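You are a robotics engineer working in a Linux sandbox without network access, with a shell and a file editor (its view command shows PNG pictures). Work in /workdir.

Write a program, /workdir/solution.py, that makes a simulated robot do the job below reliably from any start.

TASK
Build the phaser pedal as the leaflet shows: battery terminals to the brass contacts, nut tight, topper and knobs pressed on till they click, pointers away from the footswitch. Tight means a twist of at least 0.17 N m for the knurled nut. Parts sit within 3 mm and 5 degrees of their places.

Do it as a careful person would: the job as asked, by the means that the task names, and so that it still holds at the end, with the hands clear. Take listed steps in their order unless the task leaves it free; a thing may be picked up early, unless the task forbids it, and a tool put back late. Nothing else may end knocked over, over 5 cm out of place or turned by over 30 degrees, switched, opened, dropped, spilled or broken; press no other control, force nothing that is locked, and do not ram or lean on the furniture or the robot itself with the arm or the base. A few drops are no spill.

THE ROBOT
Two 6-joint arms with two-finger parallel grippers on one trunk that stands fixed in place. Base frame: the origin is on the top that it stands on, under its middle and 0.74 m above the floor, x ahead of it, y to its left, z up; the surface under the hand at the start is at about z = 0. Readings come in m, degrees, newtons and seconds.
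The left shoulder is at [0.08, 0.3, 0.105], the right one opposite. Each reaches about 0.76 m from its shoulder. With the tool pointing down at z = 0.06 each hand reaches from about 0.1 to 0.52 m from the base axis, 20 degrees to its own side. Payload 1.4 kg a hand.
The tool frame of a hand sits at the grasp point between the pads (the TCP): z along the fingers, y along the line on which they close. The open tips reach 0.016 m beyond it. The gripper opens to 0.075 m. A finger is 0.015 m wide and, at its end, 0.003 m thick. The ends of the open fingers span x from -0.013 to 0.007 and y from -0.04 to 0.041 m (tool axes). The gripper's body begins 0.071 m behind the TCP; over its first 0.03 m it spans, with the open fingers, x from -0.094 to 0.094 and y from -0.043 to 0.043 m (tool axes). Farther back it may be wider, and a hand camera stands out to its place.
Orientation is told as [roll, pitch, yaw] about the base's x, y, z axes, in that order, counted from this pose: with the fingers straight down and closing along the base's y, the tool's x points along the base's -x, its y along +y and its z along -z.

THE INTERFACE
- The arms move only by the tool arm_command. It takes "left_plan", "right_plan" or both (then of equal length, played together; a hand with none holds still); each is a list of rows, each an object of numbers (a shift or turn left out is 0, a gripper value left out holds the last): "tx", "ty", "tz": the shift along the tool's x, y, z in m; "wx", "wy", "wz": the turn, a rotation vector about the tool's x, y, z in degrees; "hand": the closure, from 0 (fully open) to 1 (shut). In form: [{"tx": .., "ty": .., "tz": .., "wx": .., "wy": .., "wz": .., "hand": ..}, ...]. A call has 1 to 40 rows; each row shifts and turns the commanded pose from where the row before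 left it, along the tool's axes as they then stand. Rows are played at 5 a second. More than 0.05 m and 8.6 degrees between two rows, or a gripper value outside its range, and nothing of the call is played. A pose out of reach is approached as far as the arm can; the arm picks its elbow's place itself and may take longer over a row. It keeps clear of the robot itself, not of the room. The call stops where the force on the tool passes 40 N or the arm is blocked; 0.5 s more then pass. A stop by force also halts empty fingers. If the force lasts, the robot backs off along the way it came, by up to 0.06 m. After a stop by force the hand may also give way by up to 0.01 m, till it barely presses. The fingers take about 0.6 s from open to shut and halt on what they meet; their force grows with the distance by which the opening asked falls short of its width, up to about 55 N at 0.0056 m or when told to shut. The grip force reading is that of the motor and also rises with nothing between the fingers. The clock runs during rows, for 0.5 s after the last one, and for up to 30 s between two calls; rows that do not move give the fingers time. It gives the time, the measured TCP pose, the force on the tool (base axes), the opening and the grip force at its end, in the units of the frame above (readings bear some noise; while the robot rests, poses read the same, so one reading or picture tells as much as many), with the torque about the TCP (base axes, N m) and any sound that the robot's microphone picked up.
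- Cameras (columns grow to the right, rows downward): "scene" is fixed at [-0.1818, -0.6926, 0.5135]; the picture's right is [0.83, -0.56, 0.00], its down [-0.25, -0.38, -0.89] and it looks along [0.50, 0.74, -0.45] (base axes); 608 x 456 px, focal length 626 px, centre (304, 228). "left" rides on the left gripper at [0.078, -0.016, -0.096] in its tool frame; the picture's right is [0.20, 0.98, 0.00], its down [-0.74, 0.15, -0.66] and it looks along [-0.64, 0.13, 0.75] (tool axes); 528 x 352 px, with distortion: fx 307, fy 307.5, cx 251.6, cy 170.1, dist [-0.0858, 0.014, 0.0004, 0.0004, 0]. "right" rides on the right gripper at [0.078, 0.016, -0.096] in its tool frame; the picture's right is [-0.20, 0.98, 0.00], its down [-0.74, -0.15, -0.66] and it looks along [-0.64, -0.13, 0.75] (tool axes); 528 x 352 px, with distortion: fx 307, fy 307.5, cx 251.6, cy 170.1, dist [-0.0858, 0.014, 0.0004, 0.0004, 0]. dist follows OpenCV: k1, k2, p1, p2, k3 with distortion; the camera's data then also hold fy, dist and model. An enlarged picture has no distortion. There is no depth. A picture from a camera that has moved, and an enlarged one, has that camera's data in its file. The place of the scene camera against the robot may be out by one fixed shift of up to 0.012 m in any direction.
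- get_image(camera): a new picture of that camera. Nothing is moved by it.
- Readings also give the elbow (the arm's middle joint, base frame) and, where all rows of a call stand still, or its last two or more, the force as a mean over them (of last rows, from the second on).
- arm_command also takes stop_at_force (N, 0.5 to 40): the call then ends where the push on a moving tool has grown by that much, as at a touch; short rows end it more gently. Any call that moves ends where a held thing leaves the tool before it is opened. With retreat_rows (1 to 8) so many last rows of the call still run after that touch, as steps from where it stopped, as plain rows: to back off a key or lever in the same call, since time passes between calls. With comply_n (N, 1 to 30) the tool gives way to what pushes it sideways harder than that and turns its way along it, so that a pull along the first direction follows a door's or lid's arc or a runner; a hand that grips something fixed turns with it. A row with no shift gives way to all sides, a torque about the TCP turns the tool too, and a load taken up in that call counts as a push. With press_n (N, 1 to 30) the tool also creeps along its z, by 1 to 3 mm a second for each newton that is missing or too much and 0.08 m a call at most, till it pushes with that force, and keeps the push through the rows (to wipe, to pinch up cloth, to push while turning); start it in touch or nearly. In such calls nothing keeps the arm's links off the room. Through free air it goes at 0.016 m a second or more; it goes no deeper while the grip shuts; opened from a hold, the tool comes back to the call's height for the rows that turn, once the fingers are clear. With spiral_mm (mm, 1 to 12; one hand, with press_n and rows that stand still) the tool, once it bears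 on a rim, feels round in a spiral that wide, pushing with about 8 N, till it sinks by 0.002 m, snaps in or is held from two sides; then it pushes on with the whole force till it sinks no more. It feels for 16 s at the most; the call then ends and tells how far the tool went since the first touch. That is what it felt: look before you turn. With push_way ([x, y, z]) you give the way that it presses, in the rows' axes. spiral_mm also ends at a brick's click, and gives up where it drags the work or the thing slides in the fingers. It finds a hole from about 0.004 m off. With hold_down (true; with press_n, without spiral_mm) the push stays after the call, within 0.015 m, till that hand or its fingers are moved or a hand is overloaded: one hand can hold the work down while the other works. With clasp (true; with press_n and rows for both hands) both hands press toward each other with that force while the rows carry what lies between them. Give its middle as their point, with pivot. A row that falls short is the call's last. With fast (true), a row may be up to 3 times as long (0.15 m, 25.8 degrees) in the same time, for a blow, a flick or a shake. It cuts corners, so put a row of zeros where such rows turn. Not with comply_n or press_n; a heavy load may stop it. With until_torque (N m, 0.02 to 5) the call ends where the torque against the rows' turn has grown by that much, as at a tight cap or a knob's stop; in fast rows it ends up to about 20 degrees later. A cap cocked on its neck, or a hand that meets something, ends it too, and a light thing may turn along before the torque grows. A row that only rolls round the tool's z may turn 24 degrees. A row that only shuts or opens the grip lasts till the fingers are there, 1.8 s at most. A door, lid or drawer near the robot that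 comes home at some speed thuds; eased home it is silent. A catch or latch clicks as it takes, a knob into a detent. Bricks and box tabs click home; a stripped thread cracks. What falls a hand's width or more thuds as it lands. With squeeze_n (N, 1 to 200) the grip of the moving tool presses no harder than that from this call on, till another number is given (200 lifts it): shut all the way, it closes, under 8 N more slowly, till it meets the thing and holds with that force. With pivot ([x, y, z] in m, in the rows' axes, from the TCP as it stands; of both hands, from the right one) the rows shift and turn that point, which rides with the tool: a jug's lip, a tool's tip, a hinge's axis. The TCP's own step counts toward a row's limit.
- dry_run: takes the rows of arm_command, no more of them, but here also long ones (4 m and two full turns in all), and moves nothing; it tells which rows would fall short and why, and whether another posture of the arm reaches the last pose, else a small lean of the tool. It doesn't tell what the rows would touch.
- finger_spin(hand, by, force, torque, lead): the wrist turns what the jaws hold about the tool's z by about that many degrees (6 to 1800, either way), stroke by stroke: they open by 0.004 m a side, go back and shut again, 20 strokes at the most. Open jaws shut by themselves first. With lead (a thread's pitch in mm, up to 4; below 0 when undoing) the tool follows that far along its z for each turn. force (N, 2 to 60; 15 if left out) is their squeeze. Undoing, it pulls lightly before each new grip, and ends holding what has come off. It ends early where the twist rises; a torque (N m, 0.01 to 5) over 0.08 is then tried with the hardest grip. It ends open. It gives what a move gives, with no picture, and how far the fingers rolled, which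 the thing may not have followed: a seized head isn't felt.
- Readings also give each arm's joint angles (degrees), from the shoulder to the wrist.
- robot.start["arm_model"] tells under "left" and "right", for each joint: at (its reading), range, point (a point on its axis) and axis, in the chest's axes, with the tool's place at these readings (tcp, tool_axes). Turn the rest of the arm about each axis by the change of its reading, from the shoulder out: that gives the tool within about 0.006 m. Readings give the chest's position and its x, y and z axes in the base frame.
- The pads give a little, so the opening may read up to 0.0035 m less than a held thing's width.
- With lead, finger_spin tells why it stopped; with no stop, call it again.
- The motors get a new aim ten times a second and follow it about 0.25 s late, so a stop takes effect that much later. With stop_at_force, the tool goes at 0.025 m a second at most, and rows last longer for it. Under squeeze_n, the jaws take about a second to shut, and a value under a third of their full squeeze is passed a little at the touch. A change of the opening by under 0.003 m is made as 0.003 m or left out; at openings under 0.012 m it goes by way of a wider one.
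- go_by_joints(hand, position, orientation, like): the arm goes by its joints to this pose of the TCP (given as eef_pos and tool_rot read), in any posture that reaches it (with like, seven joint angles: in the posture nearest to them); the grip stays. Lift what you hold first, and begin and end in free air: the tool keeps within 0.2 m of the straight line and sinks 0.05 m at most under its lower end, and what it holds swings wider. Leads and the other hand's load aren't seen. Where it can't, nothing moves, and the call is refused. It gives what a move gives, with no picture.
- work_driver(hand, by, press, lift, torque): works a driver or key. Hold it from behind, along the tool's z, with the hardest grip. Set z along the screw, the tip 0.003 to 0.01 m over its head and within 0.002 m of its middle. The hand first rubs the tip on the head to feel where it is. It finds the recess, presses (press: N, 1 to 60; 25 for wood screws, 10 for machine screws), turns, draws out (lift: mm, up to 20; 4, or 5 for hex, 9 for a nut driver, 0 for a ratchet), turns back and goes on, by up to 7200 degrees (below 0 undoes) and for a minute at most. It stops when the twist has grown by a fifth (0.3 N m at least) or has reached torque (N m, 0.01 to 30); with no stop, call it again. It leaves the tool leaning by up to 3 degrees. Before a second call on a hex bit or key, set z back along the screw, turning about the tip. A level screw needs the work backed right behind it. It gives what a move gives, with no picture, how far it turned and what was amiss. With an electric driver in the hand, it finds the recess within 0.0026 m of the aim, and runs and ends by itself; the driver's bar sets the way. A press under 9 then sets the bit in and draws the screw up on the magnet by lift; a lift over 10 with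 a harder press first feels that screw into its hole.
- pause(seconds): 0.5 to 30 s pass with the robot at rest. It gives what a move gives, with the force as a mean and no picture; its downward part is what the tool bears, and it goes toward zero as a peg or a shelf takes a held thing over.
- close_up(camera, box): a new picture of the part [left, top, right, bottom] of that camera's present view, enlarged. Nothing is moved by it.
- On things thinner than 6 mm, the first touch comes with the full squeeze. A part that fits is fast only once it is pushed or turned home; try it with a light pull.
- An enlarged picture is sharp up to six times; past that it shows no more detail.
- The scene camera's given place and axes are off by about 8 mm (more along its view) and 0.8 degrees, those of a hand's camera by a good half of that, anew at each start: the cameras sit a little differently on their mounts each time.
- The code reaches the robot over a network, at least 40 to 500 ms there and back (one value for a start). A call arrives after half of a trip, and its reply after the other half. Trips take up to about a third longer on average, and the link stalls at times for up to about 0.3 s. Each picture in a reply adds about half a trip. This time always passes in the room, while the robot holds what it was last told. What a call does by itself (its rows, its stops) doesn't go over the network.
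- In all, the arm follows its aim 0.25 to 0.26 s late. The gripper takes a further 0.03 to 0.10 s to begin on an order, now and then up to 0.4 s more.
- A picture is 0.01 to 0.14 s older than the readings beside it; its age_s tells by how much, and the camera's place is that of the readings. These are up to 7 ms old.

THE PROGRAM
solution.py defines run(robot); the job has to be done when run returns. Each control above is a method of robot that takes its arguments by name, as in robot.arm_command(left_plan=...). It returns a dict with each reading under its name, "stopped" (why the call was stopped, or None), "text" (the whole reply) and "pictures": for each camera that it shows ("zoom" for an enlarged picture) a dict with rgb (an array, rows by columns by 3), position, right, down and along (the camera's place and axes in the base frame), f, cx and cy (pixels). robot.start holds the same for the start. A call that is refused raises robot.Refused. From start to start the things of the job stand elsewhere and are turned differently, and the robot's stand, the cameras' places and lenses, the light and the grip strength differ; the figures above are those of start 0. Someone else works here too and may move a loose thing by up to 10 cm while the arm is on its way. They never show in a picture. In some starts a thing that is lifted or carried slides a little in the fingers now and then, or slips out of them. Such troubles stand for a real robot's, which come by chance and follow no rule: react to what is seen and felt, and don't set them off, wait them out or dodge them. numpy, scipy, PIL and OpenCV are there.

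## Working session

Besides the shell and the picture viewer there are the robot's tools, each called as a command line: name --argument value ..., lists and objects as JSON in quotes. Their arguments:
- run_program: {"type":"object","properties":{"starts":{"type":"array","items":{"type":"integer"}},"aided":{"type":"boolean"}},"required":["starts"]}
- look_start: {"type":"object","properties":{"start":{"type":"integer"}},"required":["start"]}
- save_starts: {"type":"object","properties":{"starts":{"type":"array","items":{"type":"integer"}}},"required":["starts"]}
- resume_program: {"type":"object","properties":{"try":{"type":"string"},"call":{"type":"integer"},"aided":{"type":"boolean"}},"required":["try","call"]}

Start 0 reads:
time_s: 0.0
left_eef_pos: [0.4, 0.2962, 0.1086]
left_tool_rot: [-0.4, 0.6, 0.0]
left_force: [0.2, -0.3, -0.5]
left_moment: [-0.04, 0.01, 0.01]
left_gripper_width: 0.0749
left_grip_force: 0.0
left_joint angles: [0.4, 25.7, 0.0, 76.9, 78.0, 89.6, 0.4]
left_elbow: [0.1941, 0.299, 0.3432]
right_eef_pos: [0.3988, -0.2964, 0.1187]
right_tool_rot: [0.4, 1.8, 0.1]
right_force: [0.1, -0.1, 0.3]
right_moment: [0.02, -0.01, -0.01]
right_gripper_width: 0.0749
right_grip_force: 0.1
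right_joint angles: [0.4, 26.6, 0.0, 73.3, 81.8, 89.6, 0.3]
right_elbow: [0.198, -0.2991, 0.341]
chest position: [0.0001, -0.0001, 0.105]
chest axes: [[1.0, 0.0, 0.0], [0.0, 1.0, 0.0], [0.0, 0.0, 1.0]]
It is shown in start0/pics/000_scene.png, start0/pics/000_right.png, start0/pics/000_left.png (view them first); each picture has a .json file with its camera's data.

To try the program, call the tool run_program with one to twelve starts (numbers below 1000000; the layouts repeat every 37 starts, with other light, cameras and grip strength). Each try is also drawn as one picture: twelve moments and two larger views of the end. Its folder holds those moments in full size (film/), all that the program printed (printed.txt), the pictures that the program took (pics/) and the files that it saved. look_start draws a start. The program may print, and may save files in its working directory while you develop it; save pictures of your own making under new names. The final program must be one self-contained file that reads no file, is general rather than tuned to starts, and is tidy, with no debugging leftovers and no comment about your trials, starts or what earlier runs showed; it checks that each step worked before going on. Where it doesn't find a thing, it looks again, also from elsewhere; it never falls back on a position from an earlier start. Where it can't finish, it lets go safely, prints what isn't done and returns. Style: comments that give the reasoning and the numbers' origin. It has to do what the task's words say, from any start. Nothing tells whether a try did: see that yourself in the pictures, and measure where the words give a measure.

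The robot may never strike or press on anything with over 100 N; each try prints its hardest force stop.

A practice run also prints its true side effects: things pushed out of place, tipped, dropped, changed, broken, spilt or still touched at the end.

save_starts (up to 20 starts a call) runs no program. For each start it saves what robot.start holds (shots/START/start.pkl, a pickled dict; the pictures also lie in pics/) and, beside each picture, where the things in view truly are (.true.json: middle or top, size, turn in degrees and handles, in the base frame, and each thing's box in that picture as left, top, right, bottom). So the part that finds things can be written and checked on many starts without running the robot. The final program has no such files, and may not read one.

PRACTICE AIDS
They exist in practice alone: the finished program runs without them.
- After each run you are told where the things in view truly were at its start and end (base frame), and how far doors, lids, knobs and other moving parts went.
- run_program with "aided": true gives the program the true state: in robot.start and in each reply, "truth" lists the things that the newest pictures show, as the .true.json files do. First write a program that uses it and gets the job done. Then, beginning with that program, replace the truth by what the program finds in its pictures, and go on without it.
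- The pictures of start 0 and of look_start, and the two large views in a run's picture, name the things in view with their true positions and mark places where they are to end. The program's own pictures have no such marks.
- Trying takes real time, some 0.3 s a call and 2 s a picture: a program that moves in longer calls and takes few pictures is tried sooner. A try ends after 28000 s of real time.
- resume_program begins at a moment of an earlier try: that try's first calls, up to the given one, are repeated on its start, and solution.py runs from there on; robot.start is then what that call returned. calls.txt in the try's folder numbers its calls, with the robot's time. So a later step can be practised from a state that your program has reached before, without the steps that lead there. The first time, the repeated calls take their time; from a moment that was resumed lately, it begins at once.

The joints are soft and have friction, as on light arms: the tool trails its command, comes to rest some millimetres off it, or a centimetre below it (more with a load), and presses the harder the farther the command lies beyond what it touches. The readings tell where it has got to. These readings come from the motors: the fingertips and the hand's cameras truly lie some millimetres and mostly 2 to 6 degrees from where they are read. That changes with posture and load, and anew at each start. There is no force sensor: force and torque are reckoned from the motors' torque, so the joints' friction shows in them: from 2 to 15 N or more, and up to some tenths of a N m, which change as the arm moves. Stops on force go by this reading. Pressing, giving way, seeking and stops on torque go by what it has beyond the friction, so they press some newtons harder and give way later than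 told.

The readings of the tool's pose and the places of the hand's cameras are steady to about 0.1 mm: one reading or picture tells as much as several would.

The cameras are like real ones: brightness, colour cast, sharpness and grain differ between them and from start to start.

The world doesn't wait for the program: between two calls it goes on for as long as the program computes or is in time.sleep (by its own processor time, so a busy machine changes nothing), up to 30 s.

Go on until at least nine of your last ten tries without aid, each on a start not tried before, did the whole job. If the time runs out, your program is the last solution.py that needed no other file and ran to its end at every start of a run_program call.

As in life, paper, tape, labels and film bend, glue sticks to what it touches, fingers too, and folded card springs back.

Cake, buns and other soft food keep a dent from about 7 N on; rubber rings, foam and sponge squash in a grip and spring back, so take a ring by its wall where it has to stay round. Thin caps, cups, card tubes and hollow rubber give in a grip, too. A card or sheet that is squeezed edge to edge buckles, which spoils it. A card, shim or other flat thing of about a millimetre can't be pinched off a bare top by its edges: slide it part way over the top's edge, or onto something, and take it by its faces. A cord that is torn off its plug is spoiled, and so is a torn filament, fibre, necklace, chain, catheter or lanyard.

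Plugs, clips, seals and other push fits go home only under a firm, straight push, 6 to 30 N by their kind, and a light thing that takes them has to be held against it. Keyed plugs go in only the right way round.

```bash
cd /workdir; ls -laR . | head -50; cat start0/pics/*.json; nproc; free -g; python3 -c "import cv2, scipy, numpy; print(cv2.__version__, scipy.__version__, numpy.__version__)"
```

```text
.:
total 16
drwxr-xr-x  4 agent agent 4096 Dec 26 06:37 .
drwxr-xr-x 22 root  root  4096 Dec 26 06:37 ..
drwxr-xr-x  2 agent agent 4096 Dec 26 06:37 pics
drwxr-xr-x  3 agent agent 4096 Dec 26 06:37 start0

./pics:
total 8
drwxr-xr-x 2 agent agent 4096 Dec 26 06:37 .
drwxr-xr-x 4 agent agent 4096 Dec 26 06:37 ..

./start0:
total 12
drwxr-xr-x 3 agent agent 4096 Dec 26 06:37 .
drwxr-xr-x 4 agent agent 4096 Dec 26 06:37 ..
drwxr-xr-x 2 agent agent 4096 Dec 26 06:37 pics

./start0/pics:
total 852
drwxr-xr-x 2 agent agent   4096 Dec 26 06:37 .
drwxr-xr-x 3 agent agent   4096 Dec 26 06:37 ..
-rw-r--r-- 1 agent agent    276 Jan  1  1970 000_left.json
-rw-r--r-- 1 agent agent 212031 Jan  1  1970 000_left.png
-rw-r--r-- 1 agent agent    277 Jan  1  1970 000_right.json
-rw-r--r-- 1 agent agent 191852 Jan  1  1970 000_right.png
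-rw-r--r-- 1 agent agent    198 Jan  1  1970 000_scene.json
-rw-r--r-- 1 agent agent 442847 Jan  1  1970 000_scene.png
{"position": [0.3219, 0.2802, 0.2062], "right": [-0.2027, 0.9793, -0.0053], "down": [0.7448, 0.1576, 0.6484], "along": [0.6357, 0.1275, -0.7612], "f": 307.0, "cx": 251.6, "cy": 170.1, "fy": 307.5, "dist": [-0.0858, 0.014, 0.0004, 0.0004, 0], "model": "radial", "age_s": 0.124}{"position": [0.3233, -0.2808, 0.2176], "right": [0.2014, 0.9795, -0.0011], "down": [0.7581, -0.1552, 0.6334], "along": [0.6202, -0.1284, -0.7738], "f": 307.0, "cx": 251.6, "cy": 170.1, "fy": 307.5, "dist": [-0.0858, 0.014, 0.0004, 0.0004, 0], "model": "radial", "age_s": 0.09}{"position": [-0.1818, -0.6926, 0.5135], "right": [0.8299, -0.558, 0.0], "down": [-0.2534, -0.3768, -0.891], "along": [0.4971, 0.7394, -0.4541], "f": 626.4, "cx": 304.0, "cy": 228.0, "age_s": 0.103}2
               total        used        free      shared  buff/cache   available
Mem:               3           0           3           0           0           3
Swap:              0           0           0
4.12.0 1.16.1 2.3.5
```

View /workdir/start0/pics/000_scene.png

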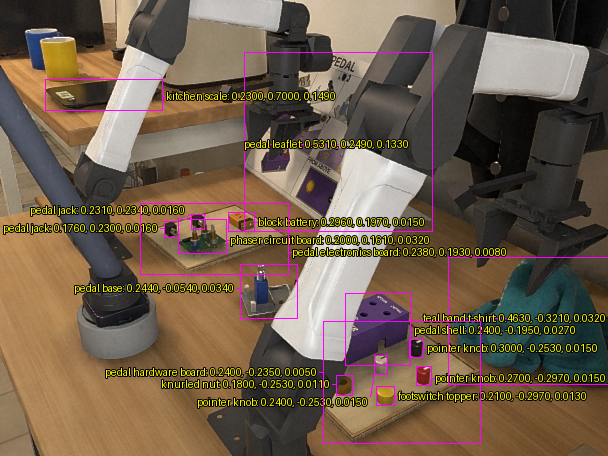

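View /workdir/start0/pics/000_left.png

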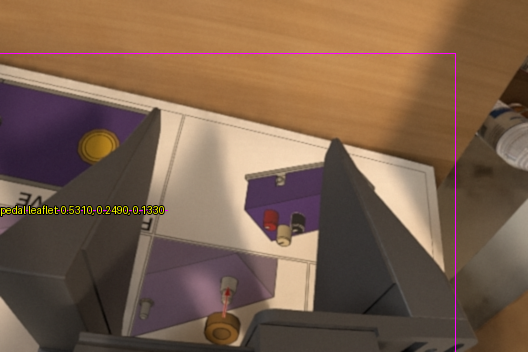

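View /workdir/start0/pics/000_right.png

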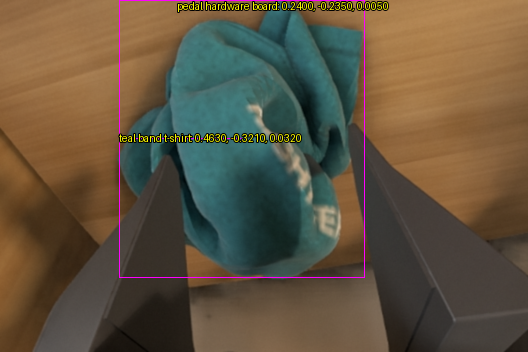

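save_starts --starts '[0,1,2,3,4,5,6,7,8,9,10,11,12,13,14,15,16,17,18,19]'

```text
shots/0: start.pkl, pics/000_scene.true.json, pics/000_right.true.json, pics/000_left.true.json
shots/1: start.pkl, pics/000_scene.true.json, pics/000_right.true.json, pics/000_left.true.json
shots/2: start.pkl, pics/000_scene.true.json, pics/000_right.true.json, pics/000_left.true.json
shots/3: start.pkl, pics/000_scene.true.json, pics/000_right.true.json, pics/000_left.true.json
shots/4: start.pkl, pics/000_scene.true.json, pics/000_right.true.json, pics/000_left.true.json
shots/5: start.pkl, pics/000_scene.true.json, pics/000_right.true.json, pics/000_left.true.json
shots/6: start.pkl, pics/000_scene.true.json, pics/000_right.true.json, pics/000_left.true.json
shots/7: start.pkl, pics/000_scene.true.json, pics/000_right.true.json, pics/000_left.true.json
shots/8: start.pkl, pics/000_scene.true.json, pics/000_right.true.json, pics/000_left.true.json
shots/9: start.pkl, pics/000_scene.true.json, pics/000_right.true.json, pics/000_left.true.json
shots/10: start.pkl, pics/000_scene.true.json, pics/000_right.true.json, pics/000_left.true.json
shots/11: start.pkl, pics/000_scene.true.json, pics/000_right.true.json, pics/000_left.true.json
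shots/12: start.pkl, pics/000_scene.true.json, pics/000_right.true.json, pics/000_left.true.json
shots/13: start.pkl, pics/000_scene.true.json, pics/000_right.true.json, pics/000_left.true.json
shots/14: start.pkl, pics/000_scene.true.json, pics/000_right.true.json, pics/000_left.true.json
shots/15: start.pkl, pics/000_scene.true.json, pics/000_right.true.json, pics/000_left.true.json
shots/16: start.pkl, pics/000_scene.true.json, pics/000_right.true.json, pics/000_left.true.json
shots/17: start.pkl, pics/000_scene.true.json, pics/000_right.true.json, pics/000_left.true.json
shots/18: start.pkl, pics/000_scene.true.json, pics/000_right.true.json, pics/000_left.true.json
shots/19: start.pkl, pics/000_scene.true.json, pics/000_right.true.json, pics/000_left.true.json
```

look_start --start 1

```text
time_s: 0.0
left_eef_pos: [0.398, 0.2959, 0.112]
left_tool_rot: [-0.4, 1.0, 0.0]
left_force: [-0.2, -0.5, 0.2]
left_moment: [-0.04, 0.0, -0.02]
left_gripper_width: 0.075
left_grip_force: 0.0
left_joint angles: [0.4, 25.6, 0.0, 76.3, 79.1, 89.6, 0.4]
left_elbow: [0.1939, 0.2992, 0.343]
right_eef_pos: [0.3985, -0.2966, 0.1187]
right_tool_rot: [0.3, 1.8, 0.0]
right_force: [0.6, 0.4, 0.3]
right_moment: [0.01, 0.0, -0.01]
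right_gripper_width: 0.075
right_grip_force: 0.0
right_joint angles: [0.4, 26.6, 0.0, 73.4, 81.8, 89.7, 0.4]
right_elbow: [0.1979, -0.299, 0.341]
chest position: [-0.0, 0.0001, 0.105]
chest axes: [[1.0, 0.0, 0.0], [0.0, 1.0, 0.0], [0.0, 0.0, 1.0]]
pictures: runs/002_start1/pics/000_scene.png, runs/002_start1/pics/000_right.png, runs/002_start1/pics/000_left.png
```

```bash
cd /workdir; cat shots/0/pics/000_scene.true.json; echo; python3 -c "
import pickle
d=pickle.load(open('shots/0/start.pkl','rb'))
for k,v in d.items():
    if k=='pictures':
        for c,p in v.items(): print(c,{a:(b.shape if a=='rgb' else b) for a,b in p.items()})
    else: print(k,repr(v))
"; ls -R shots/0 runs
```

```text
{"time_s": 0.0, "things": [{"name": "pedal base", "centre": [0.244, -0.054, 0.034], "size": [0.064, 0.15, 0.067], "yaw": -108.0, "tilt": 0, "foot_top_z": [0.0, 0.067], "box": [240, 264, 297, 318]}, {"name": "pedal jack", "centre": [0.176, 0.23, 0.016], "size": [0.027, 0.016, 0.02], "yaw": -86.0, "tilt": 0, "foot_top_z": [0.006, 0.026], "box": [164, 221, 178, 237]}, {"name": "pedal jack", "centre": [0.231, 0.234, 0.016], "size": [0.027, 0.016, 0.02], "yaw": -86.0, "tilt": 0, "foot_top_z": [0.006, 0.026], "box": [191, 214, 204, 229]}, {"name": "block battery", "centre": [0.296, 0.197, 0.015], "size": [0.046, 0.026, 0.017], "yaw": -86.0, "tilt": 0, "foot_top_z": [0.006, 0.023], "box": [228, 212, 254, 231]}, {"name": "phaser circuit board", "centre": [0.2, 0.161, 0.032], "size": [0.046, 0.068, 0.034], "yaw": -86.0, "tilt": 0, "foot_top_z": [0.015, 0.049], "box": [178, 219, 226, 253]}, {"name": "pedal shell", "centre": [0.24, -0.195, 0.027], "size": [0.058, 0.144, 0.042], "yaw": -90.0, "tilt": 0, "foot_top_z": [0.006, 0.048], "box": [345, 293, 410, 365]}, {"name": "knurled nut", "centre":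 [0.18, -0.253, 0.011], "size": [0.025, 0.025, 0.009], "yaw": 0.0, "tilt": 0, "foot_top_z": [0.006, 0.015], "box": [336, 375, 352, 395]}, {"name": "footswitch topper", "centre": [0.21, -0.297, 0.013], "size": [0.02, 0.02, 0.014], "yaw": 0.0, "tilt": 0, "foot_top_z": [0.006, 0.02], "box": [376, 386, 394, 405]}, {"name": "pointer knob", "centre": [0.24, -0.253, 0.015], "size": [0.016, 0.016, 0.017], "yaw": -90.0, "tilt": 0, "foot_top_z": [0.006, 0.023], "box": [374, 355, 387, 374]}, {"name": "pointer knob", "centre": [0.27, -0.297, 0.015], "size": [0.016, 0.016, 0.017], "yaw": -90.0, "tilt": 0, "foot_top_z": [0.006, 0.023], "box": [416, 366, 431, 385]}, {"name": "pointer knob", "centre": [0.3, -0.253, 0.015], "size": [0.016, 0.016, 0.017], "yaw": -90.0, "tilt": 0, "foot_top_z": [0.006, 0.023], "box": [409, 339, 423, 357]}, {"name": "teal band t-shirt", "centre": [0.463, -0.321, 0.032], "corners": [[0.392, -0.221, 0.004], [0.362, -0.27, 0.004], [0.51, -0.438, 0.008], [0.562, -0.365, 0.002]], "top_z": 0.111, "own_corners": [[0.384, -0.325, 0.001], [0.456, -0.317, 0.001], [0.512, -0.419, 0.001], [0.408, -0.244, 0.001]], "lies_open": 0.21, "neck": [0.547, -0.343, 0.005], "box": [448, 257, 608, 384]}, {"name": "pedal leaflet", "centre": [0.531, 0.249, 0.133], "size": [0.42, 0.193, 0.265], "yaw": -94.0, "tilt": 0, "foot_top_z": [0.0, 0.265], "box": [244, 52, 432, 231]}, {"name": "pedal hardware board", "centre": [0.24, -0.235, 0.005], "size": [0.18, 0.2, 0.009], "yaw": -90.0, "tilt": 0, "foot_top_z": [0.0, 0.009], "box": [323, 321, 480, 443]}, {"name": "pedal electronics board", "centre": [0.238, 0.193, 0.008], "size": [0.17, 0.2, 0.015], "yaw": -86.0, "tilt": 0, "foot_top_z": [0.0, 0.015], "box": [140, 203, 288, 274]}, {"name": "kitchen scale", "centre": [0.23, 0.7, 0.149], "size":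 [0.17, 0.22, 0.018], "yaw": -90.0, "tilt": 0, "foot_top_z": [0.14, 0.158], "box": [45, 79, 162, 110]}]}
stopped None
text 'time_s: 0.0\nleft_eef_pos: [0.4, 0.2962, 0.1086]\nleft_tool_rot: [-0.4, 0.6, 0.0]\nleft_force: [0.2, -0.3, -0.5]\nleft_moment: [-0.04, 0.01, 0.01]\nleft_gripper_width: 0.0749\nleft_grip_force: 0.0\nleft_joint angles: [0.4, 25.7, 0.0, 76.9, 78.0, 89.6, 0.4]\nleft_elbow: [0.1941, 0.299, 0.3432]\nright_eef_pos: [0.3988, -0.2964, 0.1187]\nright_tool_rot: [0.4, 1.8, 0.1]\nright_force: [0.1, -0.1, 0.3]\nright_moment: [0.02, -0.01, -0.01]\nright_gripper_width: 0.0749\nright_grip_force: 0.1\nright_joint angles: [0.4, 26.6, 0.0, 73.3, 81.8, 89.6, 0.3]\nright_elbow: [0.198, -0.2991, 0.341]\nchest position: [0.0001, -0.0001, 0.105]\nchest axes: [[1.0, 0.0, 0.0], [0.0, 1.0, 0.0], [0.0, 0.0, 1.0]]'
time_s 0.0
left_eef_pos [0.4, 0.2962, 0.1086]
left_tool_rot [-0.4, 0.6, 0.0]
left_force [0.2, -0.3, -0.5]
left_moment [-0.04, 0.01, 0.01]
left_gripper_width 0.0749
left_grip_force 0.0
left_joint angles [0.4, 25.7, 0.0, 76.9, 78.0, 89.6, 0.4]
left_elbow [0.1941, 0.299, 0.3432]
right_eef_pos [0.3988, -0.2964, 0.1187]
right_tool_rot [0.4, 1.8, 0.1]
right_force [0.1, -0.1, 0.3]
right_moment [0.02, -0.01, -0.01]
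right_gripper_width 0.0749
right_grip_force 0.1
right_joint angles [0.4, 26.6, 0.0, 73.3, 81.8, 89.6, 0.3]
right_elbow [0.198, -0.2991, 0.341]
chest position [0.0001, -0.0001, 0.105]
chest axes [[1.0, 0.0, 0.0], [0.0, 1.0, 0.0], [0.0, 0.0, 1.0]]
scene {'position': array([-0.1818, -0.6926,  0.5135]), 'right': array([ 0.8299, -0.558 ,  0.    ]), 'down': array([-0.2534, -0.3768, -0.891 ]), 'along': array([ 0.4971,  0.7394, -0.4541]), 'f': 626.4, 'cx': 304.0, 'cy': 228.0, 'age_s': 0.103, 'rgb': (456, 608, 3)}
right {'position': array([ 0.3233, -0.2808,  0.2176]), 'right': array([ 0.2014,  0.9795, -0.0011]), 'down': array([ 0.7581, -0.1552,  0.6334]), 'along': array([ 0.6202, -0.1284, -0.7738]), 'f': 307.0, 'cx': 251.6, 'cy': 170.1, 'fy': 307.5, 'dist': array([-0.0858,  0.014 ,  0.0004,  0.0004,  0.    ]), 'model': 'radial', 'age_s': 0.09, 'rgb': (352, 528, 3)}
left {'position': array([0.3219, 0.2802, 0.2062]), 'right': array([-0.2027,  0.9793, -0.0053]), 'down': array([0.7448, 0.1576, 0.6484]), 'along': array([ 0.6357,  0.1275, -0.7612]), 'f': 307.0, 'cx': 251.6, 'cy': 170.1, 'fy': 307.5, 'dist': array([-0.0858,  0.014 ,  0.0004,  0.0004,  0.    ]), 'model': 'radial', 'age_s': 0.124, 'rgb': (352, 528, 3)}
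arm_model {'left': {'at': [0.4, 25.66, 0.0, 76.91, 78.05, 89.64, 0.38], 'range': [[-148.0, 173.0], [-88.0, 118.0], [0.0, 0.0], [2.0, 175.0], [-88.0, 88.0], [2.0, 178.0], [-118.0, 118.0]], 'point': [[0.06, 0.3, -0.0409], [0.08, 0.2998, 0.0], [0.08, 0.2998, 0.0], [0.1943, 0.299, 0.238], [0.4465, 0.2973, 0.2432], [0.4852, 0.297, 0.1688], [0.4453, 0.2971, 0.1339]], 'axis': [[0.0, 0.0, -1.0], [0.007, 1.0, 0.0], [0.0, 0.0, 0.0], [0.007, 1.0, 0.0], [0.007, 1.0, 0.0], [0.9999, -0.007, -0.0108], [0.0108, 0.0062, 0.9999]], 'slides': [False, False, False, False, False, False, False], 'tcp': [0.3999, 0.2963, 0.0034], 'tool_axes': [[-0.9999, 0.0004, 0.0108], [0.0003, 1.0, -0.0062], [-0.0108, -0.0062, -0.9999]]}, 'right': {'at': [0.39, 26.64, 0.0, 73.32, 81.82, 89.64, 0.31], 'range': [[-148.0, 173.0], [-88.0, 118.0], [0.0, 0.0], [2.0, 175.0], [-88.0, 88.0], [2.0, 178.0], [-118.0, 118.0]], 'point': [[0.06, -0.3, -0.0409], [0.08, -0.2998, 0.0], [0.08, -0.2998, 0.0], [0.1984, -0.299, 0.236], [0.4501, -0.2973, 0.2527], [0.4872, -0.2971, 0.1775], [0.4467, -0.2972, 0.1435]], 'axis': [[0.0, 0.0, 1.0], [-0.0068, 1.0, 0.0], [0.0, 0.0, 0.0], [-0.0068, 1.0, 0.0], [-0.0068, 1.0, 0.0], [-0.9995, -0.0068, 0.0311], [-0.0311, 0.0061, -0.9995]], 'slides': [False, False, False, False, False, False, False], 'tcp': [0.3986, -0.2964, 0.0139], 'tool_axes': [[-0.9995, -0.0014, 0.0311], [-0.0012, 1.0, 0.0061], [-0.0311, 0.0061, -0.9995]]}}
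runs:
002_start1

runs/002_start1:
pics

runs/002_start1/pics:
000_left.json
000_left.png
000_right.json
000_right.png
000_scene.json
000_scene.png

shots/0:
pics
start.pkl

shots/0/pics:
000_left.json
000_left.png
000_left.true.json
000_right.json
000_right.png
000_right.true.json
000_scene.json
000_scene.png
000_scene.true.json
```

View /workdir/runs/002_start1/pics/000_scene.png

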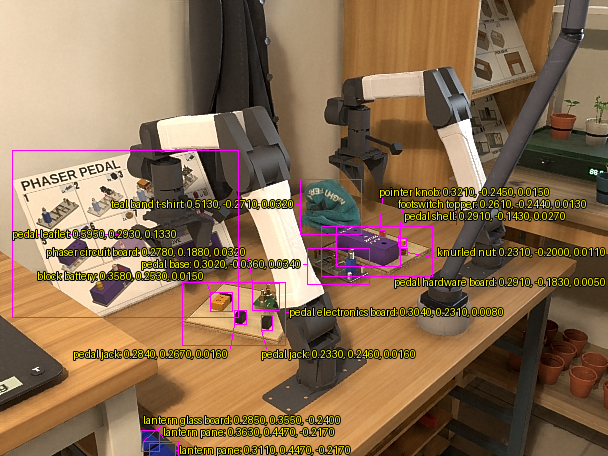

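```bash
cd /workdir; mkdir -p tmp; python3 -c "
import pickle,json,numpy as np,cv2
ims=[]
for s in range(20):
    d=pickle.load(open(f'shots/{s}/start.pkl','rb'))
    p=d['pictures']['scene']
    im=p['rgb'].copy()
    cv2.putText(im,str(s),(10,30),0,1,(255,0,0),2)
    ims.append(im)
    print(s,p['position'],p['f'],d['left_eef_pos'],d['right_eef_pos'],d['chest position'], d['pictures']['left']['f'], d['pictures']['right']['f'])
    t=json.load(open(f'shots/{s}/pics/000_scene.true.json'))['things']
    for x in t:
        if any(k in x['name'] for k in ['pedal','batt','circ','nut','topper','knob']):
            print('    ',x['name'],x['centre'],x.get('size'),x.get('yaw'))
for k in range(0,20,6):
    q=ims[k:k+6]
    while len(q)<6:q.append(np.zeros_like(q[0]))
    cv2.imwrite(f'tmp/sc{k}.png',np.vstack([np.hstack(q[:3]),np.hstack(q[3:])])[:,:,::-1])
" > tmp/layouts.txt; grep -v '^    ' tmp/layouts.txt; grep -E 'base|board \[|leaflet' tmp/layouts.txt | grep -v circuit | awk '{printf "%s | ", $0} NR%4==0{print ""}' | sed 's/  */ /g; s/pedal //g' | cut -c1-330
```

```text
0 [-0.1818 -0.6926  0.5135] 626.4 [0.4, 0.2962, 0.1086] [0.3988, -0.2964, 0.1187] [0.0001, -0.0001, 0.105] 307.0 307.0
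1 [-0.518   0.9573  0.6442] 626.4 [0.398, 0.2959, 0.112] [0.3985, -0.2966, 0.1187] [-0.0, 0.0001, 0.105] 307.0 307.0
2 [-0.2036  0.2677  1.3153] 626.4 [0.3979, 0.296, 0.112] [0.3987, -0.2967, 0.119] [0.0001, 0.0, 0.1048] 307.0 307.0
3 [-0.3349  0.7494  0.3989] 515.7 [0.3974, 0.2963, 0.1122] [0.3987, -0.2967, 0.1193] [0.0, 0.0002, 0.105] 307.0 307.0
4 [-0.2186 -0.6828  0.3545] 626.4 [0.3955, 0.2965, 0.1178] [0.3988, -0.2972, 0.1192] [0.0001, 0.0001, 0.105] 307.0 307.0
5 [-0.1704 -0.6534  0.5214] 626.4 [0.3982, 0.2965, 0.1124] [0.3992, -0.2962, 0.1188] [-0.0003, -0.0, 0.105] 307.0 307.0
6 [-0.2207 -0.6765  0.4125] 626.4 [0.3987, 0.2968, 0.1123] [0.3992, -0.2966, 0.1189] [-0.0001, -0.0, 0.1051] 307.0 307.0
7 [-0.3213 -0.6246  0.3708] 626.4 [0.3984, 0.2968, 0.1088] [0.3985, -0.2966, 0.1189] [-0.0001, -0.0001, 0.1051] 307.0 307.0
8 [-0.1991  0.0682  1.36  ] 626.4 [0.3972, 0.2964, 0.1124] [0.3982, -0.2963, 0.1191] [-0.0, 0.0001, 0.105] 307.0 307.0
9 [-0.5466 -0.8322  0.5737] 626.4 [0.3976, 0.2968, 0.1116] [0.3993, -0.2969, 0.1185] [-0.0, -0.0001, 0.105] 307.0 307.0
10 [-0.5686 -0.8415  0.4967] 626.4 [0.3989, 0.2961, 0.1101] [0.399, -0.2966, 0.1169] [-0.0001, 0.0, 0.1049] 307.0 307.0
11 [-0.2477 -0.3745  0.8033] 626.4 [0.3997, 0.2959, 0.1102] [0.3986, -0.2966, 0.119] [0.0001, -0.0001, 0.1049] 307.0 307.0
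12 [-0.1994 -0.6709  0.5238] 626.4 [0.3982, 0.2965, 0.1125] [0.3991, -0.2964, 0.1187] [0.0002, 0.0, 0.1051] 307.0 307.0
13 [-0.2185  0.8299  0.4306] 538.6 [0.3991, 0.2964, 0.1101] [0.3991, -0.2967, 0.1177] [0.0002, -0.0001, 0.105] 307.0 307.0
14 [-0.2481 -0.322   0.8665] 626.4 [0.3972, 0.2963, 0.1141] [0.3973, -0.2965, 0.1212] [0.0001, -0.0, 0.1049] 307.0 307.0
15 [-0.4833 -0.8688  0.5854] 626.4 [0.3974, 0.2966, 0.1133] [0.3976, -0.2967, 0.12] [-0.0001, -0.0, 0.1049] 307.0 307.0
16 [-0.1781  0.8026  0.482 ] 543.9 [0.3973, 0.2961, 0.1102] [0.3987, -0.2963, 0.1168] [-0.0, -0.0, 0.105] 307.0 307.0
17 [-0.2962 -0.6132  0.4497] 626.4 [0.3976, 0.296, 0.1121] [0.399, -0.2964, 0.1189] [0.0001, -0.0001, 0.1049] 307.0 307.0
18 [-0.4131  1.1348  0.4739] 626.4 [0.3968, 0.2962, 0.1119] [0.3989, -0.2962, 0.1183] [-0.0001, 0.0, 0.1051] 307.0 307.0
19 [-0.0076  0.1643  1.0388] 552.9 [0.3966, 0.2962, 0.112] [0.398, -0.2962, 0.1191] [-0.0001, -0.0, 0.1048] 307.0 307.0
 base [0.244, -0.054, 0.034] [0.064, 0.15, 0.067] -108.0 | leaflet [0.531, 0.249, 0.133] [0.42, 0.193, 0.265] -94.0 | hardware board [0.24, -0.235, 0.005] [0.18, 0.2, 0.009] -90.0 | electronics board [0.238, 0.193, 0.008] [0.17, 0.2, 0.015] -86.0 | 
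 base [0.302, -0.036, 0.034] [0.064, 0.15, 0.067] -93.0 | electronics board [0.304, 0.231, 0.008] [0.17, 0.2, 0.015] -68.0 | leaflet [0.595, 0.293, 0.133] [0.42, 0.193, 0.265] -91.0 | hardware board [0.291, -0.183, 0.005] [0.18, 0.2, 0.009] -90.0 | 
 base [0.268, -0.058, 0.034] [0.064, 0.15, 0.067] -69.0 | hardware board [0.297, -0.241, 0.005] [0.18, 0.2, 0.009] -88.0 | electronics board [0.286, 0.185, 0.008] [0.17, 0.2, 0.015] -102.0 | leaflet [0.593, 0.253, 0.133] [0.42, 0.193, 0.265] -88.0 | 
 base [0.255, -0.04, 0.034] [0.064, 0.15, 0.067] -94.0 | electronics board [0.301, 0.229, 0.008] [0.17, 0.2, 0.015] -87.0 | leaflet [0.585, 0.31, 0.133] [0.42, 0.193, 0.265] -90.0 | hardware board [0.293, -0.201, 0.005] [0.18, 0.2, 0.009] -90.0 | 
 base [0.298, -0.021, 0.034] [0.064, 0.15, 0.067] -94.0 | electronics board [0.286, 0.228, 0.008] [0.17, 0.2, 0.015] -91.0 | hardware board [0.295, -0.2, 0.005] [0.18, 0.2, 0.009] -93.0 | leaflet [0.587, 0.295, 0.133] [0.42, 0.193, 0.265] -93.0 | 
 base [0.258, -0.037, 0.034] [0.064, 0.15, 0.067] -93.0 | electronics board [0.29, 0.234, 0.008] [0.17, 0.2, 0.015] -88.0 | leaflet [0.582, 0.295, 0.133] [0.42, 0.193, 0.265] -93.0 | hardware board [0.294, -0.19, 0.005] [0.18, 0.2, 0.009] -87.0 | 
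 base [0.247, -0.048, 0.034] [0.064, 0.15, 0.067] -82.0 | hardware board [0.298, -0.242, 0.005] [0.18, 0.2, 0.009] -95.0 | leaflet [0.57, 0.256, 0.133] [0.42, 0.193, 0.265] -88.0 | electronics board [0.29, 0.179, 0.008] [0.17, 0.2, 0.015] -90.0 | 
 base [0.285, -0.066, 0.034] [0.064, 0.15, 0.067] -67.0 | hardware board [0.295, -0.244, 0.005] [0.18, 0.2, 0.009] -96.0 | leaflet [0.593, 0.259, 0.133] [0.42, 0.193, 0.265] -89.0 | electronics board [0.285, 0.177, 0.008] [0.17, 0.2, 0.015] -94.0 | 
 base [0.301, -0.043, 0.034] [0.064, 0.15, 0.067] -93.0 | electronics board [0.309, 0.231, 0.008] [0.17, 0.2, 0.015] -88.0 | hardware board [0.289, -0.19, 0.005] [0.18, 0.2, 0.009] -89.0 | leaflet [0.596, 0.305, 0.133] [0.42, 0.193, 0.265] -89.0 | 
 base [0.233, -0.049, 0.034] [0.064, 0.15, 0.067] -96.0 | leaflet [0.558, 0.256, 0.133] [0.42, 0.193, 0.265] -87.0 | hardware board [0.294, -0.242, 0.005] [0.18, 0.2, 0.009] -96.0 | electronics board [0.31, 0.188, 0.008] [0.17, 0.2, 0.015] -83.0 | 
 base [0.296, -0.056, 0.034] [0.064, 0.15, 0.067] -97.0 | hardware board [0.299, -0.248, 0.005] [0.18, 0.2, 0.009] -90.0 | leaflet [0.577, 0.254, 0.133] [0.42, 0.193, 0.265] -88.0 | electronics board [0.295, 0.179, 0.008] [0.17, 0.2, 0.015] -100.0 | 
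 base [0.285, -0.026, 0.034] [0.064, 0.15, 0.067] -98.0 | electronics board [0.29, 0.24, 0.008] [0.17, 0.2, 0.015] -90.0 | leaflet [0.576, 0.307, 0.133] [0.42, 0.193, 0.265] -93.0 | hardware board [0.29, -0.185, 0.005] [0.18, 0.2, 0.009] -90.0 | 
 base [0.22, -0.05, 0.034] [0.064, 0.15, 0.067] -92.0 | leaflet [0.516, 0.254, 0.133] [0.42, 0.193, 0.265] -88.0 | hardware board [0.24, -0.235, 0.005] [0.18, 0.2, 0.009] -90.0 | electronics board [0.251, 0.185, 0.008] [0.17, 0.2, 0.015] -80.0 | 
 base [0.228, -0.012, 0.034] [0.064, 0.15, 0.067] -99.0 | leaflet [0.537, 0.303, 0.133] [0.42, 0.193, 0.265] -87.0 | electronics board [0.253, 0.229, 0.008] [0.17, 0.2, 0.015] -84.0 | hardware board [0.247, -0.181, 0.005] [0.18, 0.2, 0.009] -90.0 | 
 base [0.245, -0.013, 0.034] [0.064, 0.15, 0.067] -91.0 | leaflet [0.517, 0.302, 0.133] [0.42, 0.193, 0.265] -96.0 | electronics board [0.249, 0.228, 0.008] [0.17, 0.2, 0.015] -103.0 | hardware board [0.248, -0.198, 0.005] [0.18, 0.2, 0.009] -91.0 | 
 base [0.244, -0.015, 0.034] [0.064, 0.15, 0.067] -90.0 | electronics board [0.295, 0.227, 0.008] [0.17, 0.2, 0.015] -94.0 | leaflet [0.579, 0.302, 0.133] [0.42, 0.193, 0.265] -92.0 | hardware board [0.29, -0.199, 0.005] [0.18, 0.2, 0.009] -86.0 | 
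 base [0.302, -0.027, 0.034] [0.064, 0.15, 0.067] -81.0 | electronics board [0.291, 0.234, 0.008] [0.17, 0.2, 0.015] -89.0 | leaflet [0.573, 0.29, 0.133] [0.42, 0.193, 0.265] -90.0 | hardware board [0.299, -0.186, 0.005] [0.18, 0.2, 0.009] -92.0 | 
 base [0.281, -0.06, 0.034] [0.064, 0.15, 0.067] -98.0 | hardware board [0.29, -0.235, 0.005] [0.18, 0.2, 0.009] -90.0 | electronics board [0.308, 0.196, 0.008] [0.17, 0.2, 0.015] -82.0 | leaflet [0.586, 0.24, 0.133] [0.42, 0.193, 0.265] -90.0 | 
 base [0.241, -0.018, 0.034] [0.064, 0.15, 0.067] -109.0 | leaflet [0.52, 0.296, 0.133] [0.42, 0.193, 0.265] -92.0 | electronics board [0.251, 0.229, 0.008] [0.17, 0.2, 0.015] -77.0 | hardware board [0.242, -0.191, 0.005] [0.18, 0.2, 0.009] -96.0 | 
 base [0.277, -0.031, 0.034] [0.064, 0.15, 0.067] -90.0 | electronics board [0.291, 0.234, 0.008] [0.17, 0.2, 0.015] -102.0 | leaflet [0.58, 0.291, 0.133] [0.42, 0.193, 0.265] -89.0 | hardware board [0.3, -0.186, 0.005] [0.18, 0.2, 0.009] -95.0 | 
```

View /workdir/tmp/sc0.png

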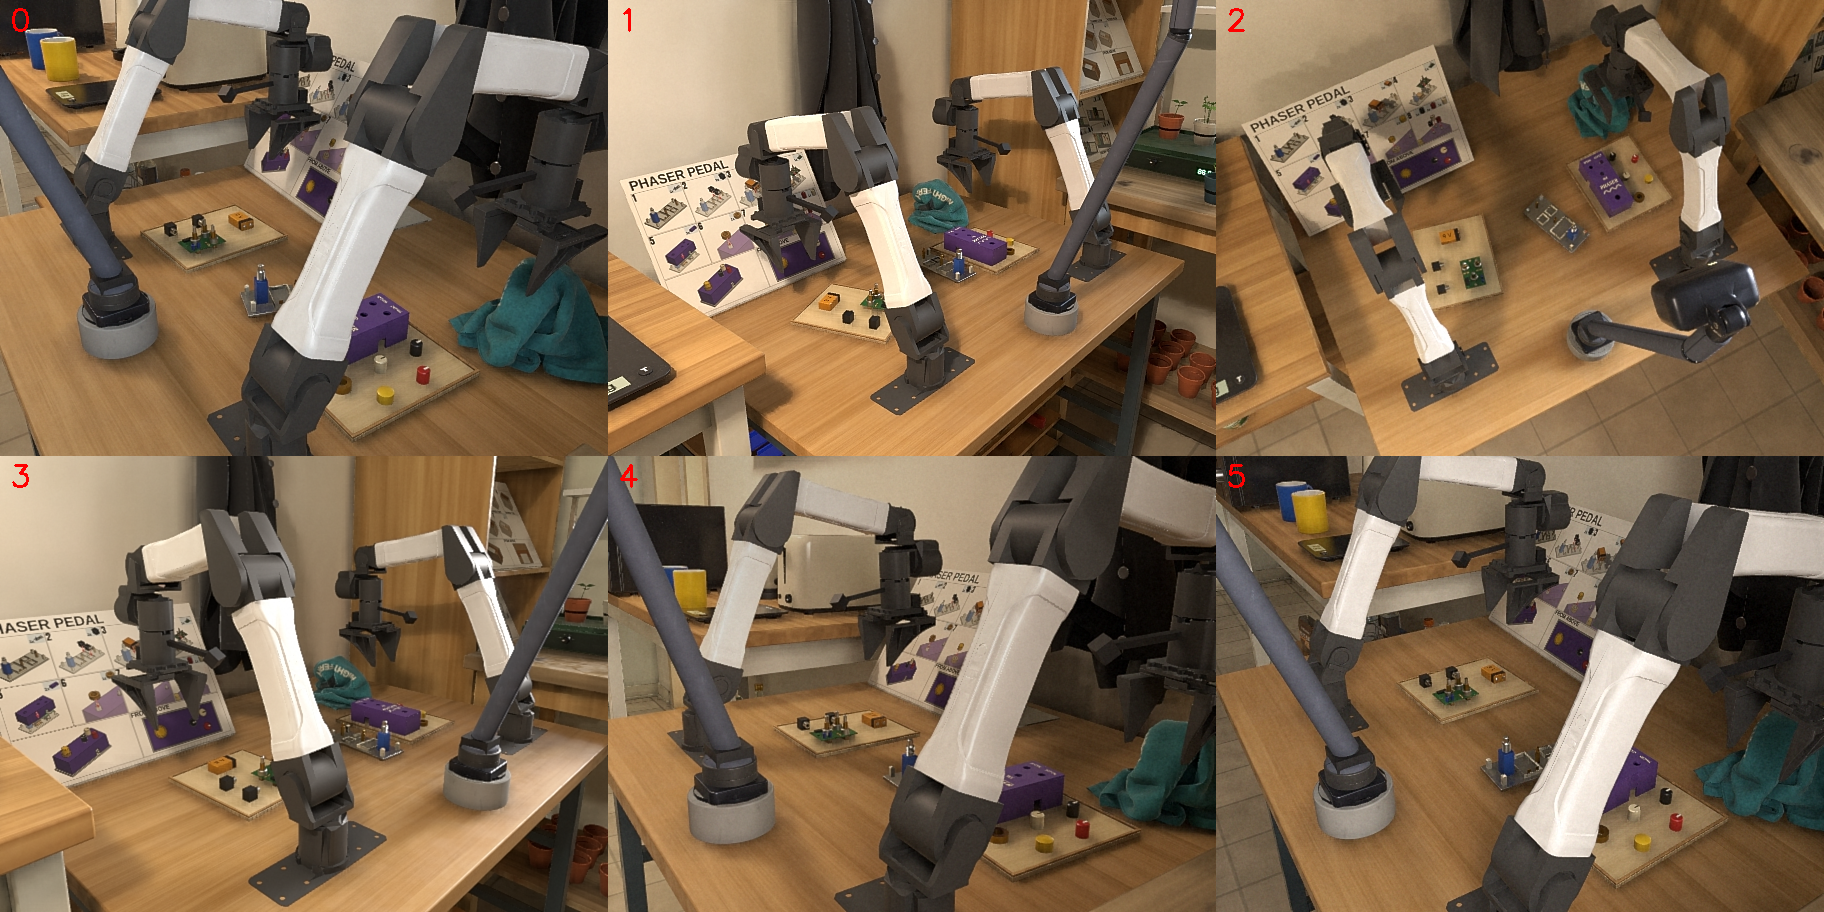

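```bash
cd /workdir; cat > lib0.py <<'EOF'
import numpy as np, cv2, json, pickle
from scipy.spatial.transform import Rotation as Rot
R0=np.diag([-1.,1,-1])
def rpy2R(r): return Rot.from_euler('xyz',r,degrees=True).as_matrix()@R0
def R2rpy(R): return Rot.from_matrix(R@R0).as_euler('xyz',degrees=True)
def rows_to(p,R,p1,R1,step=0.04,ang=7.5,hand=None,n=None):
    p=np.array(p,float);p1=np.array(p1,float)
    rv=Rot.from_matrix(R.T@R1).as_rotvec()
    if n is None: n=max(1,int(np.ceil(np.linalg.norm(p1-p)/step)),int(np.ceil(np.degrees(np.linalg.norm(rv))/ang)))
    rows=[];Rc=R
    for i in range(n):
        t=Rc.T@(p1-p)/n; w=np.degrees(rv/n)
        r=dict(tx=float(t[0]),ty=float(t[1]),tz=float(t[2]),wx=float(w[0]),wy=float(w[1]),wz=float(w[2]))
        if hand is not None: r['hand']=hand
        rows.append(r); Rc=Rc@Rot.from_rotvec(rv/n).as_matrix()
    return rows
EOF
cat lib0.py > solution.py; cat >> solution.py <<'EOF'
def run(robot):
    st=robot.start
    def go(h,p1,rpy,**k):
        nonlocal st
        rows=rows_to(st[h+'_eef_pos'],rpy2R(st[h+'_tool_rot']),p1,rpy2R(rpy),**k)
        st=robot.arm_command(**{h+'_plan':rows})
        print(h,p1,rpy,'->',st[h+'_eef_pos'],st[h+'_tool_rot'],st['stopped'],list(st.get('pictures',{}).keys()))
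        return st
    go('left',[0.30,0.30,0.20],[0,0,0])
    print(st['text'])
    go('left',[0.30,0.30,0.25],[0,-20,0])
    r=robot.get_image(camera='left'); print(r['text'], r.keys())
    go('left',[0.2,0.55,0.25],[0,0,45])
    for b in [[0,140,250,330],[10,160,130,250],[70,160,190,250],[130,150,250,240],[20,220,140,310],[80,210,200,300],[130,200,250,290],[30,240,150,330]]:
        r=robot.close_up(camera='scene',box=b)
    print(r['text'], {k:(v if k!='rgb' else v.shape) for k,v in r['pictures']['zoom'].items()})
    go('left',[0.38,0.30,0.22],[0,-20,0])
    for b in [[0,0,264,176],[264,0,528,176],[132,0,396,176]]:
        r=robot.close_up(camera='left',box=b)
    print(r['text'], {k:(v if k!='rgb' else v.shape) for k,v in r['pictures']['zoom'].items()})
EOF
```

```text
(no output)
```

run_program --starts '[1]' --aided true

```text
start 1: the program ran to its end; ended at 8 s after 16 calls; force stops 0; side effects: none; picture: runs/003_start1/film.png
truly, at the start (base frame, m): pedal base middle [0.302, -0.036, 0.034], turned -93.0 degrees; pedal jack middle [0.233, 0.246, 0.016], turned -68.0 degrees; pedal jack middle [0.284, 0.267, 0.016], turned -68.0 degrees; block battery middle [0.358, 0.253, 0.015], turned -68.0 degrees; phaser circuit board middle [0.278, 0.188, 0.032], turned -68.0 degrees; pedal shell middle [0.291, -0.143, 0.027], turned -90.0 degrees; knurled nut middle [0.231, -0.2, 0.011], turned 0.0 degrees; footswitch topper middle [0.261, -0.244, 0.013], turned 0.0 degrees; pointer knob middle [0.321, -0.245, 0.015], turned -90.0 degrees; teal band t-shirt middle [0.513, -0.271, 0.032], its own corners (two of the hem, then the upper outer ends) [[0.434, -0.275, 0.001], [0.506, -0.267, 0.001], [0.562, -0.369, 0.001], [0.458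, -0.194, 0.001]], the middle of its top edge [0.597, -0.293, 0.005], 21% lying open; pedal electronics board middle [0.304, 0.231, 0.008], turned -68.0 degrees; pedal leaflet middle [0.595, 0.293, 0.133], turned -91.0 degrees; pedal hardware board middle [0.291, -0.183, 0.005], turned -90.0 degrees; lantern pane middle [0.363, 0.447, -0.217], turned -90.0 degrees; lantern pane middle [0.311, 0.447, -0.217], turned -90.0 degrees; lantern glass board middle [0.285, 0.355, -0.24], turned -90.0 degrees
truly, at the end (base frame, m): pedal base middle [0.302, -0.036, 0.034], turned -93.0 degrees; pedal jack middle [0.233, 0.246, 0.016], turned -68.0 degrees; pedal jack middle [0.284, 0.267, 0.016], turned -68.0 degrees; block battery middle [0.358, 0.253, 0.015], turned -68.0 degrees; phaser circuit board middle [0.278, 0.188, 0.032], turned -68.0 degrees; pedal shell middle [0.291, -0.143, 0.027], turned -90.0 degrees; knurled nut middle [0.231, -0.2, 0.011], turned 0.0 degrees; footswitch topper middle [0.261, -0.244, 0.013], turned 0.0 degrees; pointer knob middle [0.321, -0.245, 0.015], turned -90.0 degrees; teal band t-shirt middle [0.513, -0.271, 0.032], its own corners (two of the hem, then the upper outer ends) [[0.434, -0.275, 0.001], [0.506, -0.267, 0.001], [0.562, -0.369, 0.001], [0.458, -0.194, 0.001]], the middle of its top edge [0.597, -0.293, 0.005], 21% lying open; pedal hardware board middle [0.291, -0.183, 0.005], turned -90.0 degrees; pedal electronics board middle [0.304, 0.231, 0.008], turned -68.0 degrees; pedal leaflet middle [0.595, 0.293, 0.133], turned -91.0 degrees; kitchen scale tare button middle [0.194, 0.695, 0.159], slid to -0.0 (shut 0.0, open 0.002)
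truly, parts that move: kitchen scale tare button slides from 0 (shut) to 2 (open) mm: -0 at the start, -0 to -0 on the way, -0 at the end
left [0.3, 0.3, 0.2] [0, 0, 0] -> [0.3262, 0.2982, 0.1745] [-0.2, 0.1, 0.1] None []
time_s: 1.4
left_eef_pos: [0.3262, 0.2982, 0.1745]
left_tool_rot: [-0.2, 0.1, 0.1]
left_force: [1.9, -0.1, 1.1]
left_moment: [-0.02, -0.02, 0.02]
left_gripper_width: 0.075
left_grip_force: 0.2
left_joint angles: [0.2, 9.4, 0.0, 83.1, 87.6, 89.8, 0.3]
left_elbow: [0.1231, 0.3, 0.3651]
left hand out of reach, approached as far as the arm can: row 4 (row 4: joint 4 at its end (1 is at the shoulder); short by 0.034 m and 0.0 degrees)
right_eef_pos: [0.3986, -0.2963, 0.1186]
right_tool_rot: [0.3, 1.8, 0.0]
right_force: [0.4, -0.1, 0.5]
right_moment: [-0.02, -0.02, 0.0]
right_gripper_width: 0.075
right_grip_force: 0.0
right_joint angles: [0.4, 26.6, 0.0, 73.4, 81.8, 89.7, 0.4]
right_elbow: [0.1979, -0.299, 0.341]
left joints allow a turn about the tool's z of: [120.0, -120.0]
chest position: [-0.0, 0.0001, 0.105]
chest axes: [[1.0, 0.0, 0.0], [0.0, 1.0, 0.0], [0.0, 0.0, 1.0]]
left [0.3, 0.3, 0.25] [0, -20, 0] -> [0.2956, 0.2995, 0.2493] [0.1, -19.7, 0.1] None []
taken dict_keys(['stopped', 'text', 'taken', 'truth', 'pictures'])
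left [0.2, 0.55, 0.25] [0, 0, 45] -> [0.291, 0.3203, 0.2508] [-0.3, -19.1, 4.0] None []
5.07 times; it has an f, cx and cy of its own {'position': array([-0.518 ,  0.9573,  0.6442]), 'right': array([-0.7312, -0.6822,  0.    ]), 'down': array([-0.2556,  0.274 , -0.9271]), 'along': array([ 0.6325, -0.6779, -0.3747]), 'f': 3173.9, 'cx': 1388.3, 'cy': -60.8, 'age_s': 0.017, 'rgb': (456, 608, 3)}
left [0.38, 0.3, 0.22] [0, -20, 0] -> [0.3772, 0.2999, 0.2196] [-0.5, -19.6, 0.0] None []
1.91 times; it has an f, cx and cy of its own {'position': array([0.2725, 0.2847, 0.2849]), 'right': array([-0.1896,  0.979 , -0.0749]), 'down': array([0.4732, 0.1579, 0.8666]), 'along': array([ 0.8603,  0.1289, -0.4933]), 'f': 587.6, 'cx': 238.5, 'cy': 341.6, 'age_s': 0.02, 'rgb': (354, 528, 3)}
```

```bash
cd /workdir; ls runs/003_start1 runs/003_start1/pics; cat runs/003_start1/calls.txt; python3 -c "
import cv2,glob,numpy as np
f=sorted(glob.glob('runs/003_start1/pics/*zoom*.png'));print(f)
ims=[cv2.resize(cv2.imread(x),(608,456)) for x in f]
cv2.imwrite('tmp/a.png',np.vstack([np.hstack(ims[0:3]),np.hstack(ims[3:6])]))
cv2.imwrite('tmp/b.png',np.vstack([np.hstack(ims[6:9]),np.hstack(ims[9:11]+ims[:1])]))
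"
```

```text
runs/003_start1:
calls.txt
film
film.png
pics
printed.txt
solution.py

runs/003_start1/pics:
000_left.json
000_left.png
000_right.json
000_right.png
000_scene.json
000_scene.png
003_left.json
003_left.png
005_zoom.json
005_zoom.png
006_zoom.json
006_zoom.png
007_zoom.json
007_zoom.png
008_zoom.json
008_zoom.png
009_zoom.json
009_zoom.png
010_zoom.json
010_zoom.png
012_zoom.json
012_zoom.png
013_zoom.json
013_zoom.png
015_zoom.json
015_zoom.png
016_zoom.json
016_zoom.png
017_zoom.json
017_zoom.png
1 1.4 s arm_command
2 2.7 s arm_command
3 2.8 s get_image
4 3.8 s arm_command
5 3.9 s close_up
6 4.2 s close_up
7 4.4 s close_up
8 4.6 s close_up
9 4.9 s close_up
10 5.1 s close_up
11 5.3 s close_up
12 5.6 s close_up
13 6.9 s arm_command
14 7.1 s close_up
15 7.3 s close_up
16 7.5 s close_up
['runs/003_start1/pics/005_zoom.png', 'runs/003_start1/pics/006_zoom.png', 'runs/003_start1/pics/007_zoom.png', 'runs/003_start1/pics/008_zoom.png', 'runs/003_start1/pics/009_zoom.png', 'runs/003_start1/pics/010_zoom.png', 'runs/003_start1/pics/012_zoom.png', 'runs/003_start1/pics/013_zoom.png', 'runs/003_start1/pics/015_zoom.png', 'runs/003_start1/pics/016_zoom.png', 'runs/003_start1/pics/017_zoom.png']
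```

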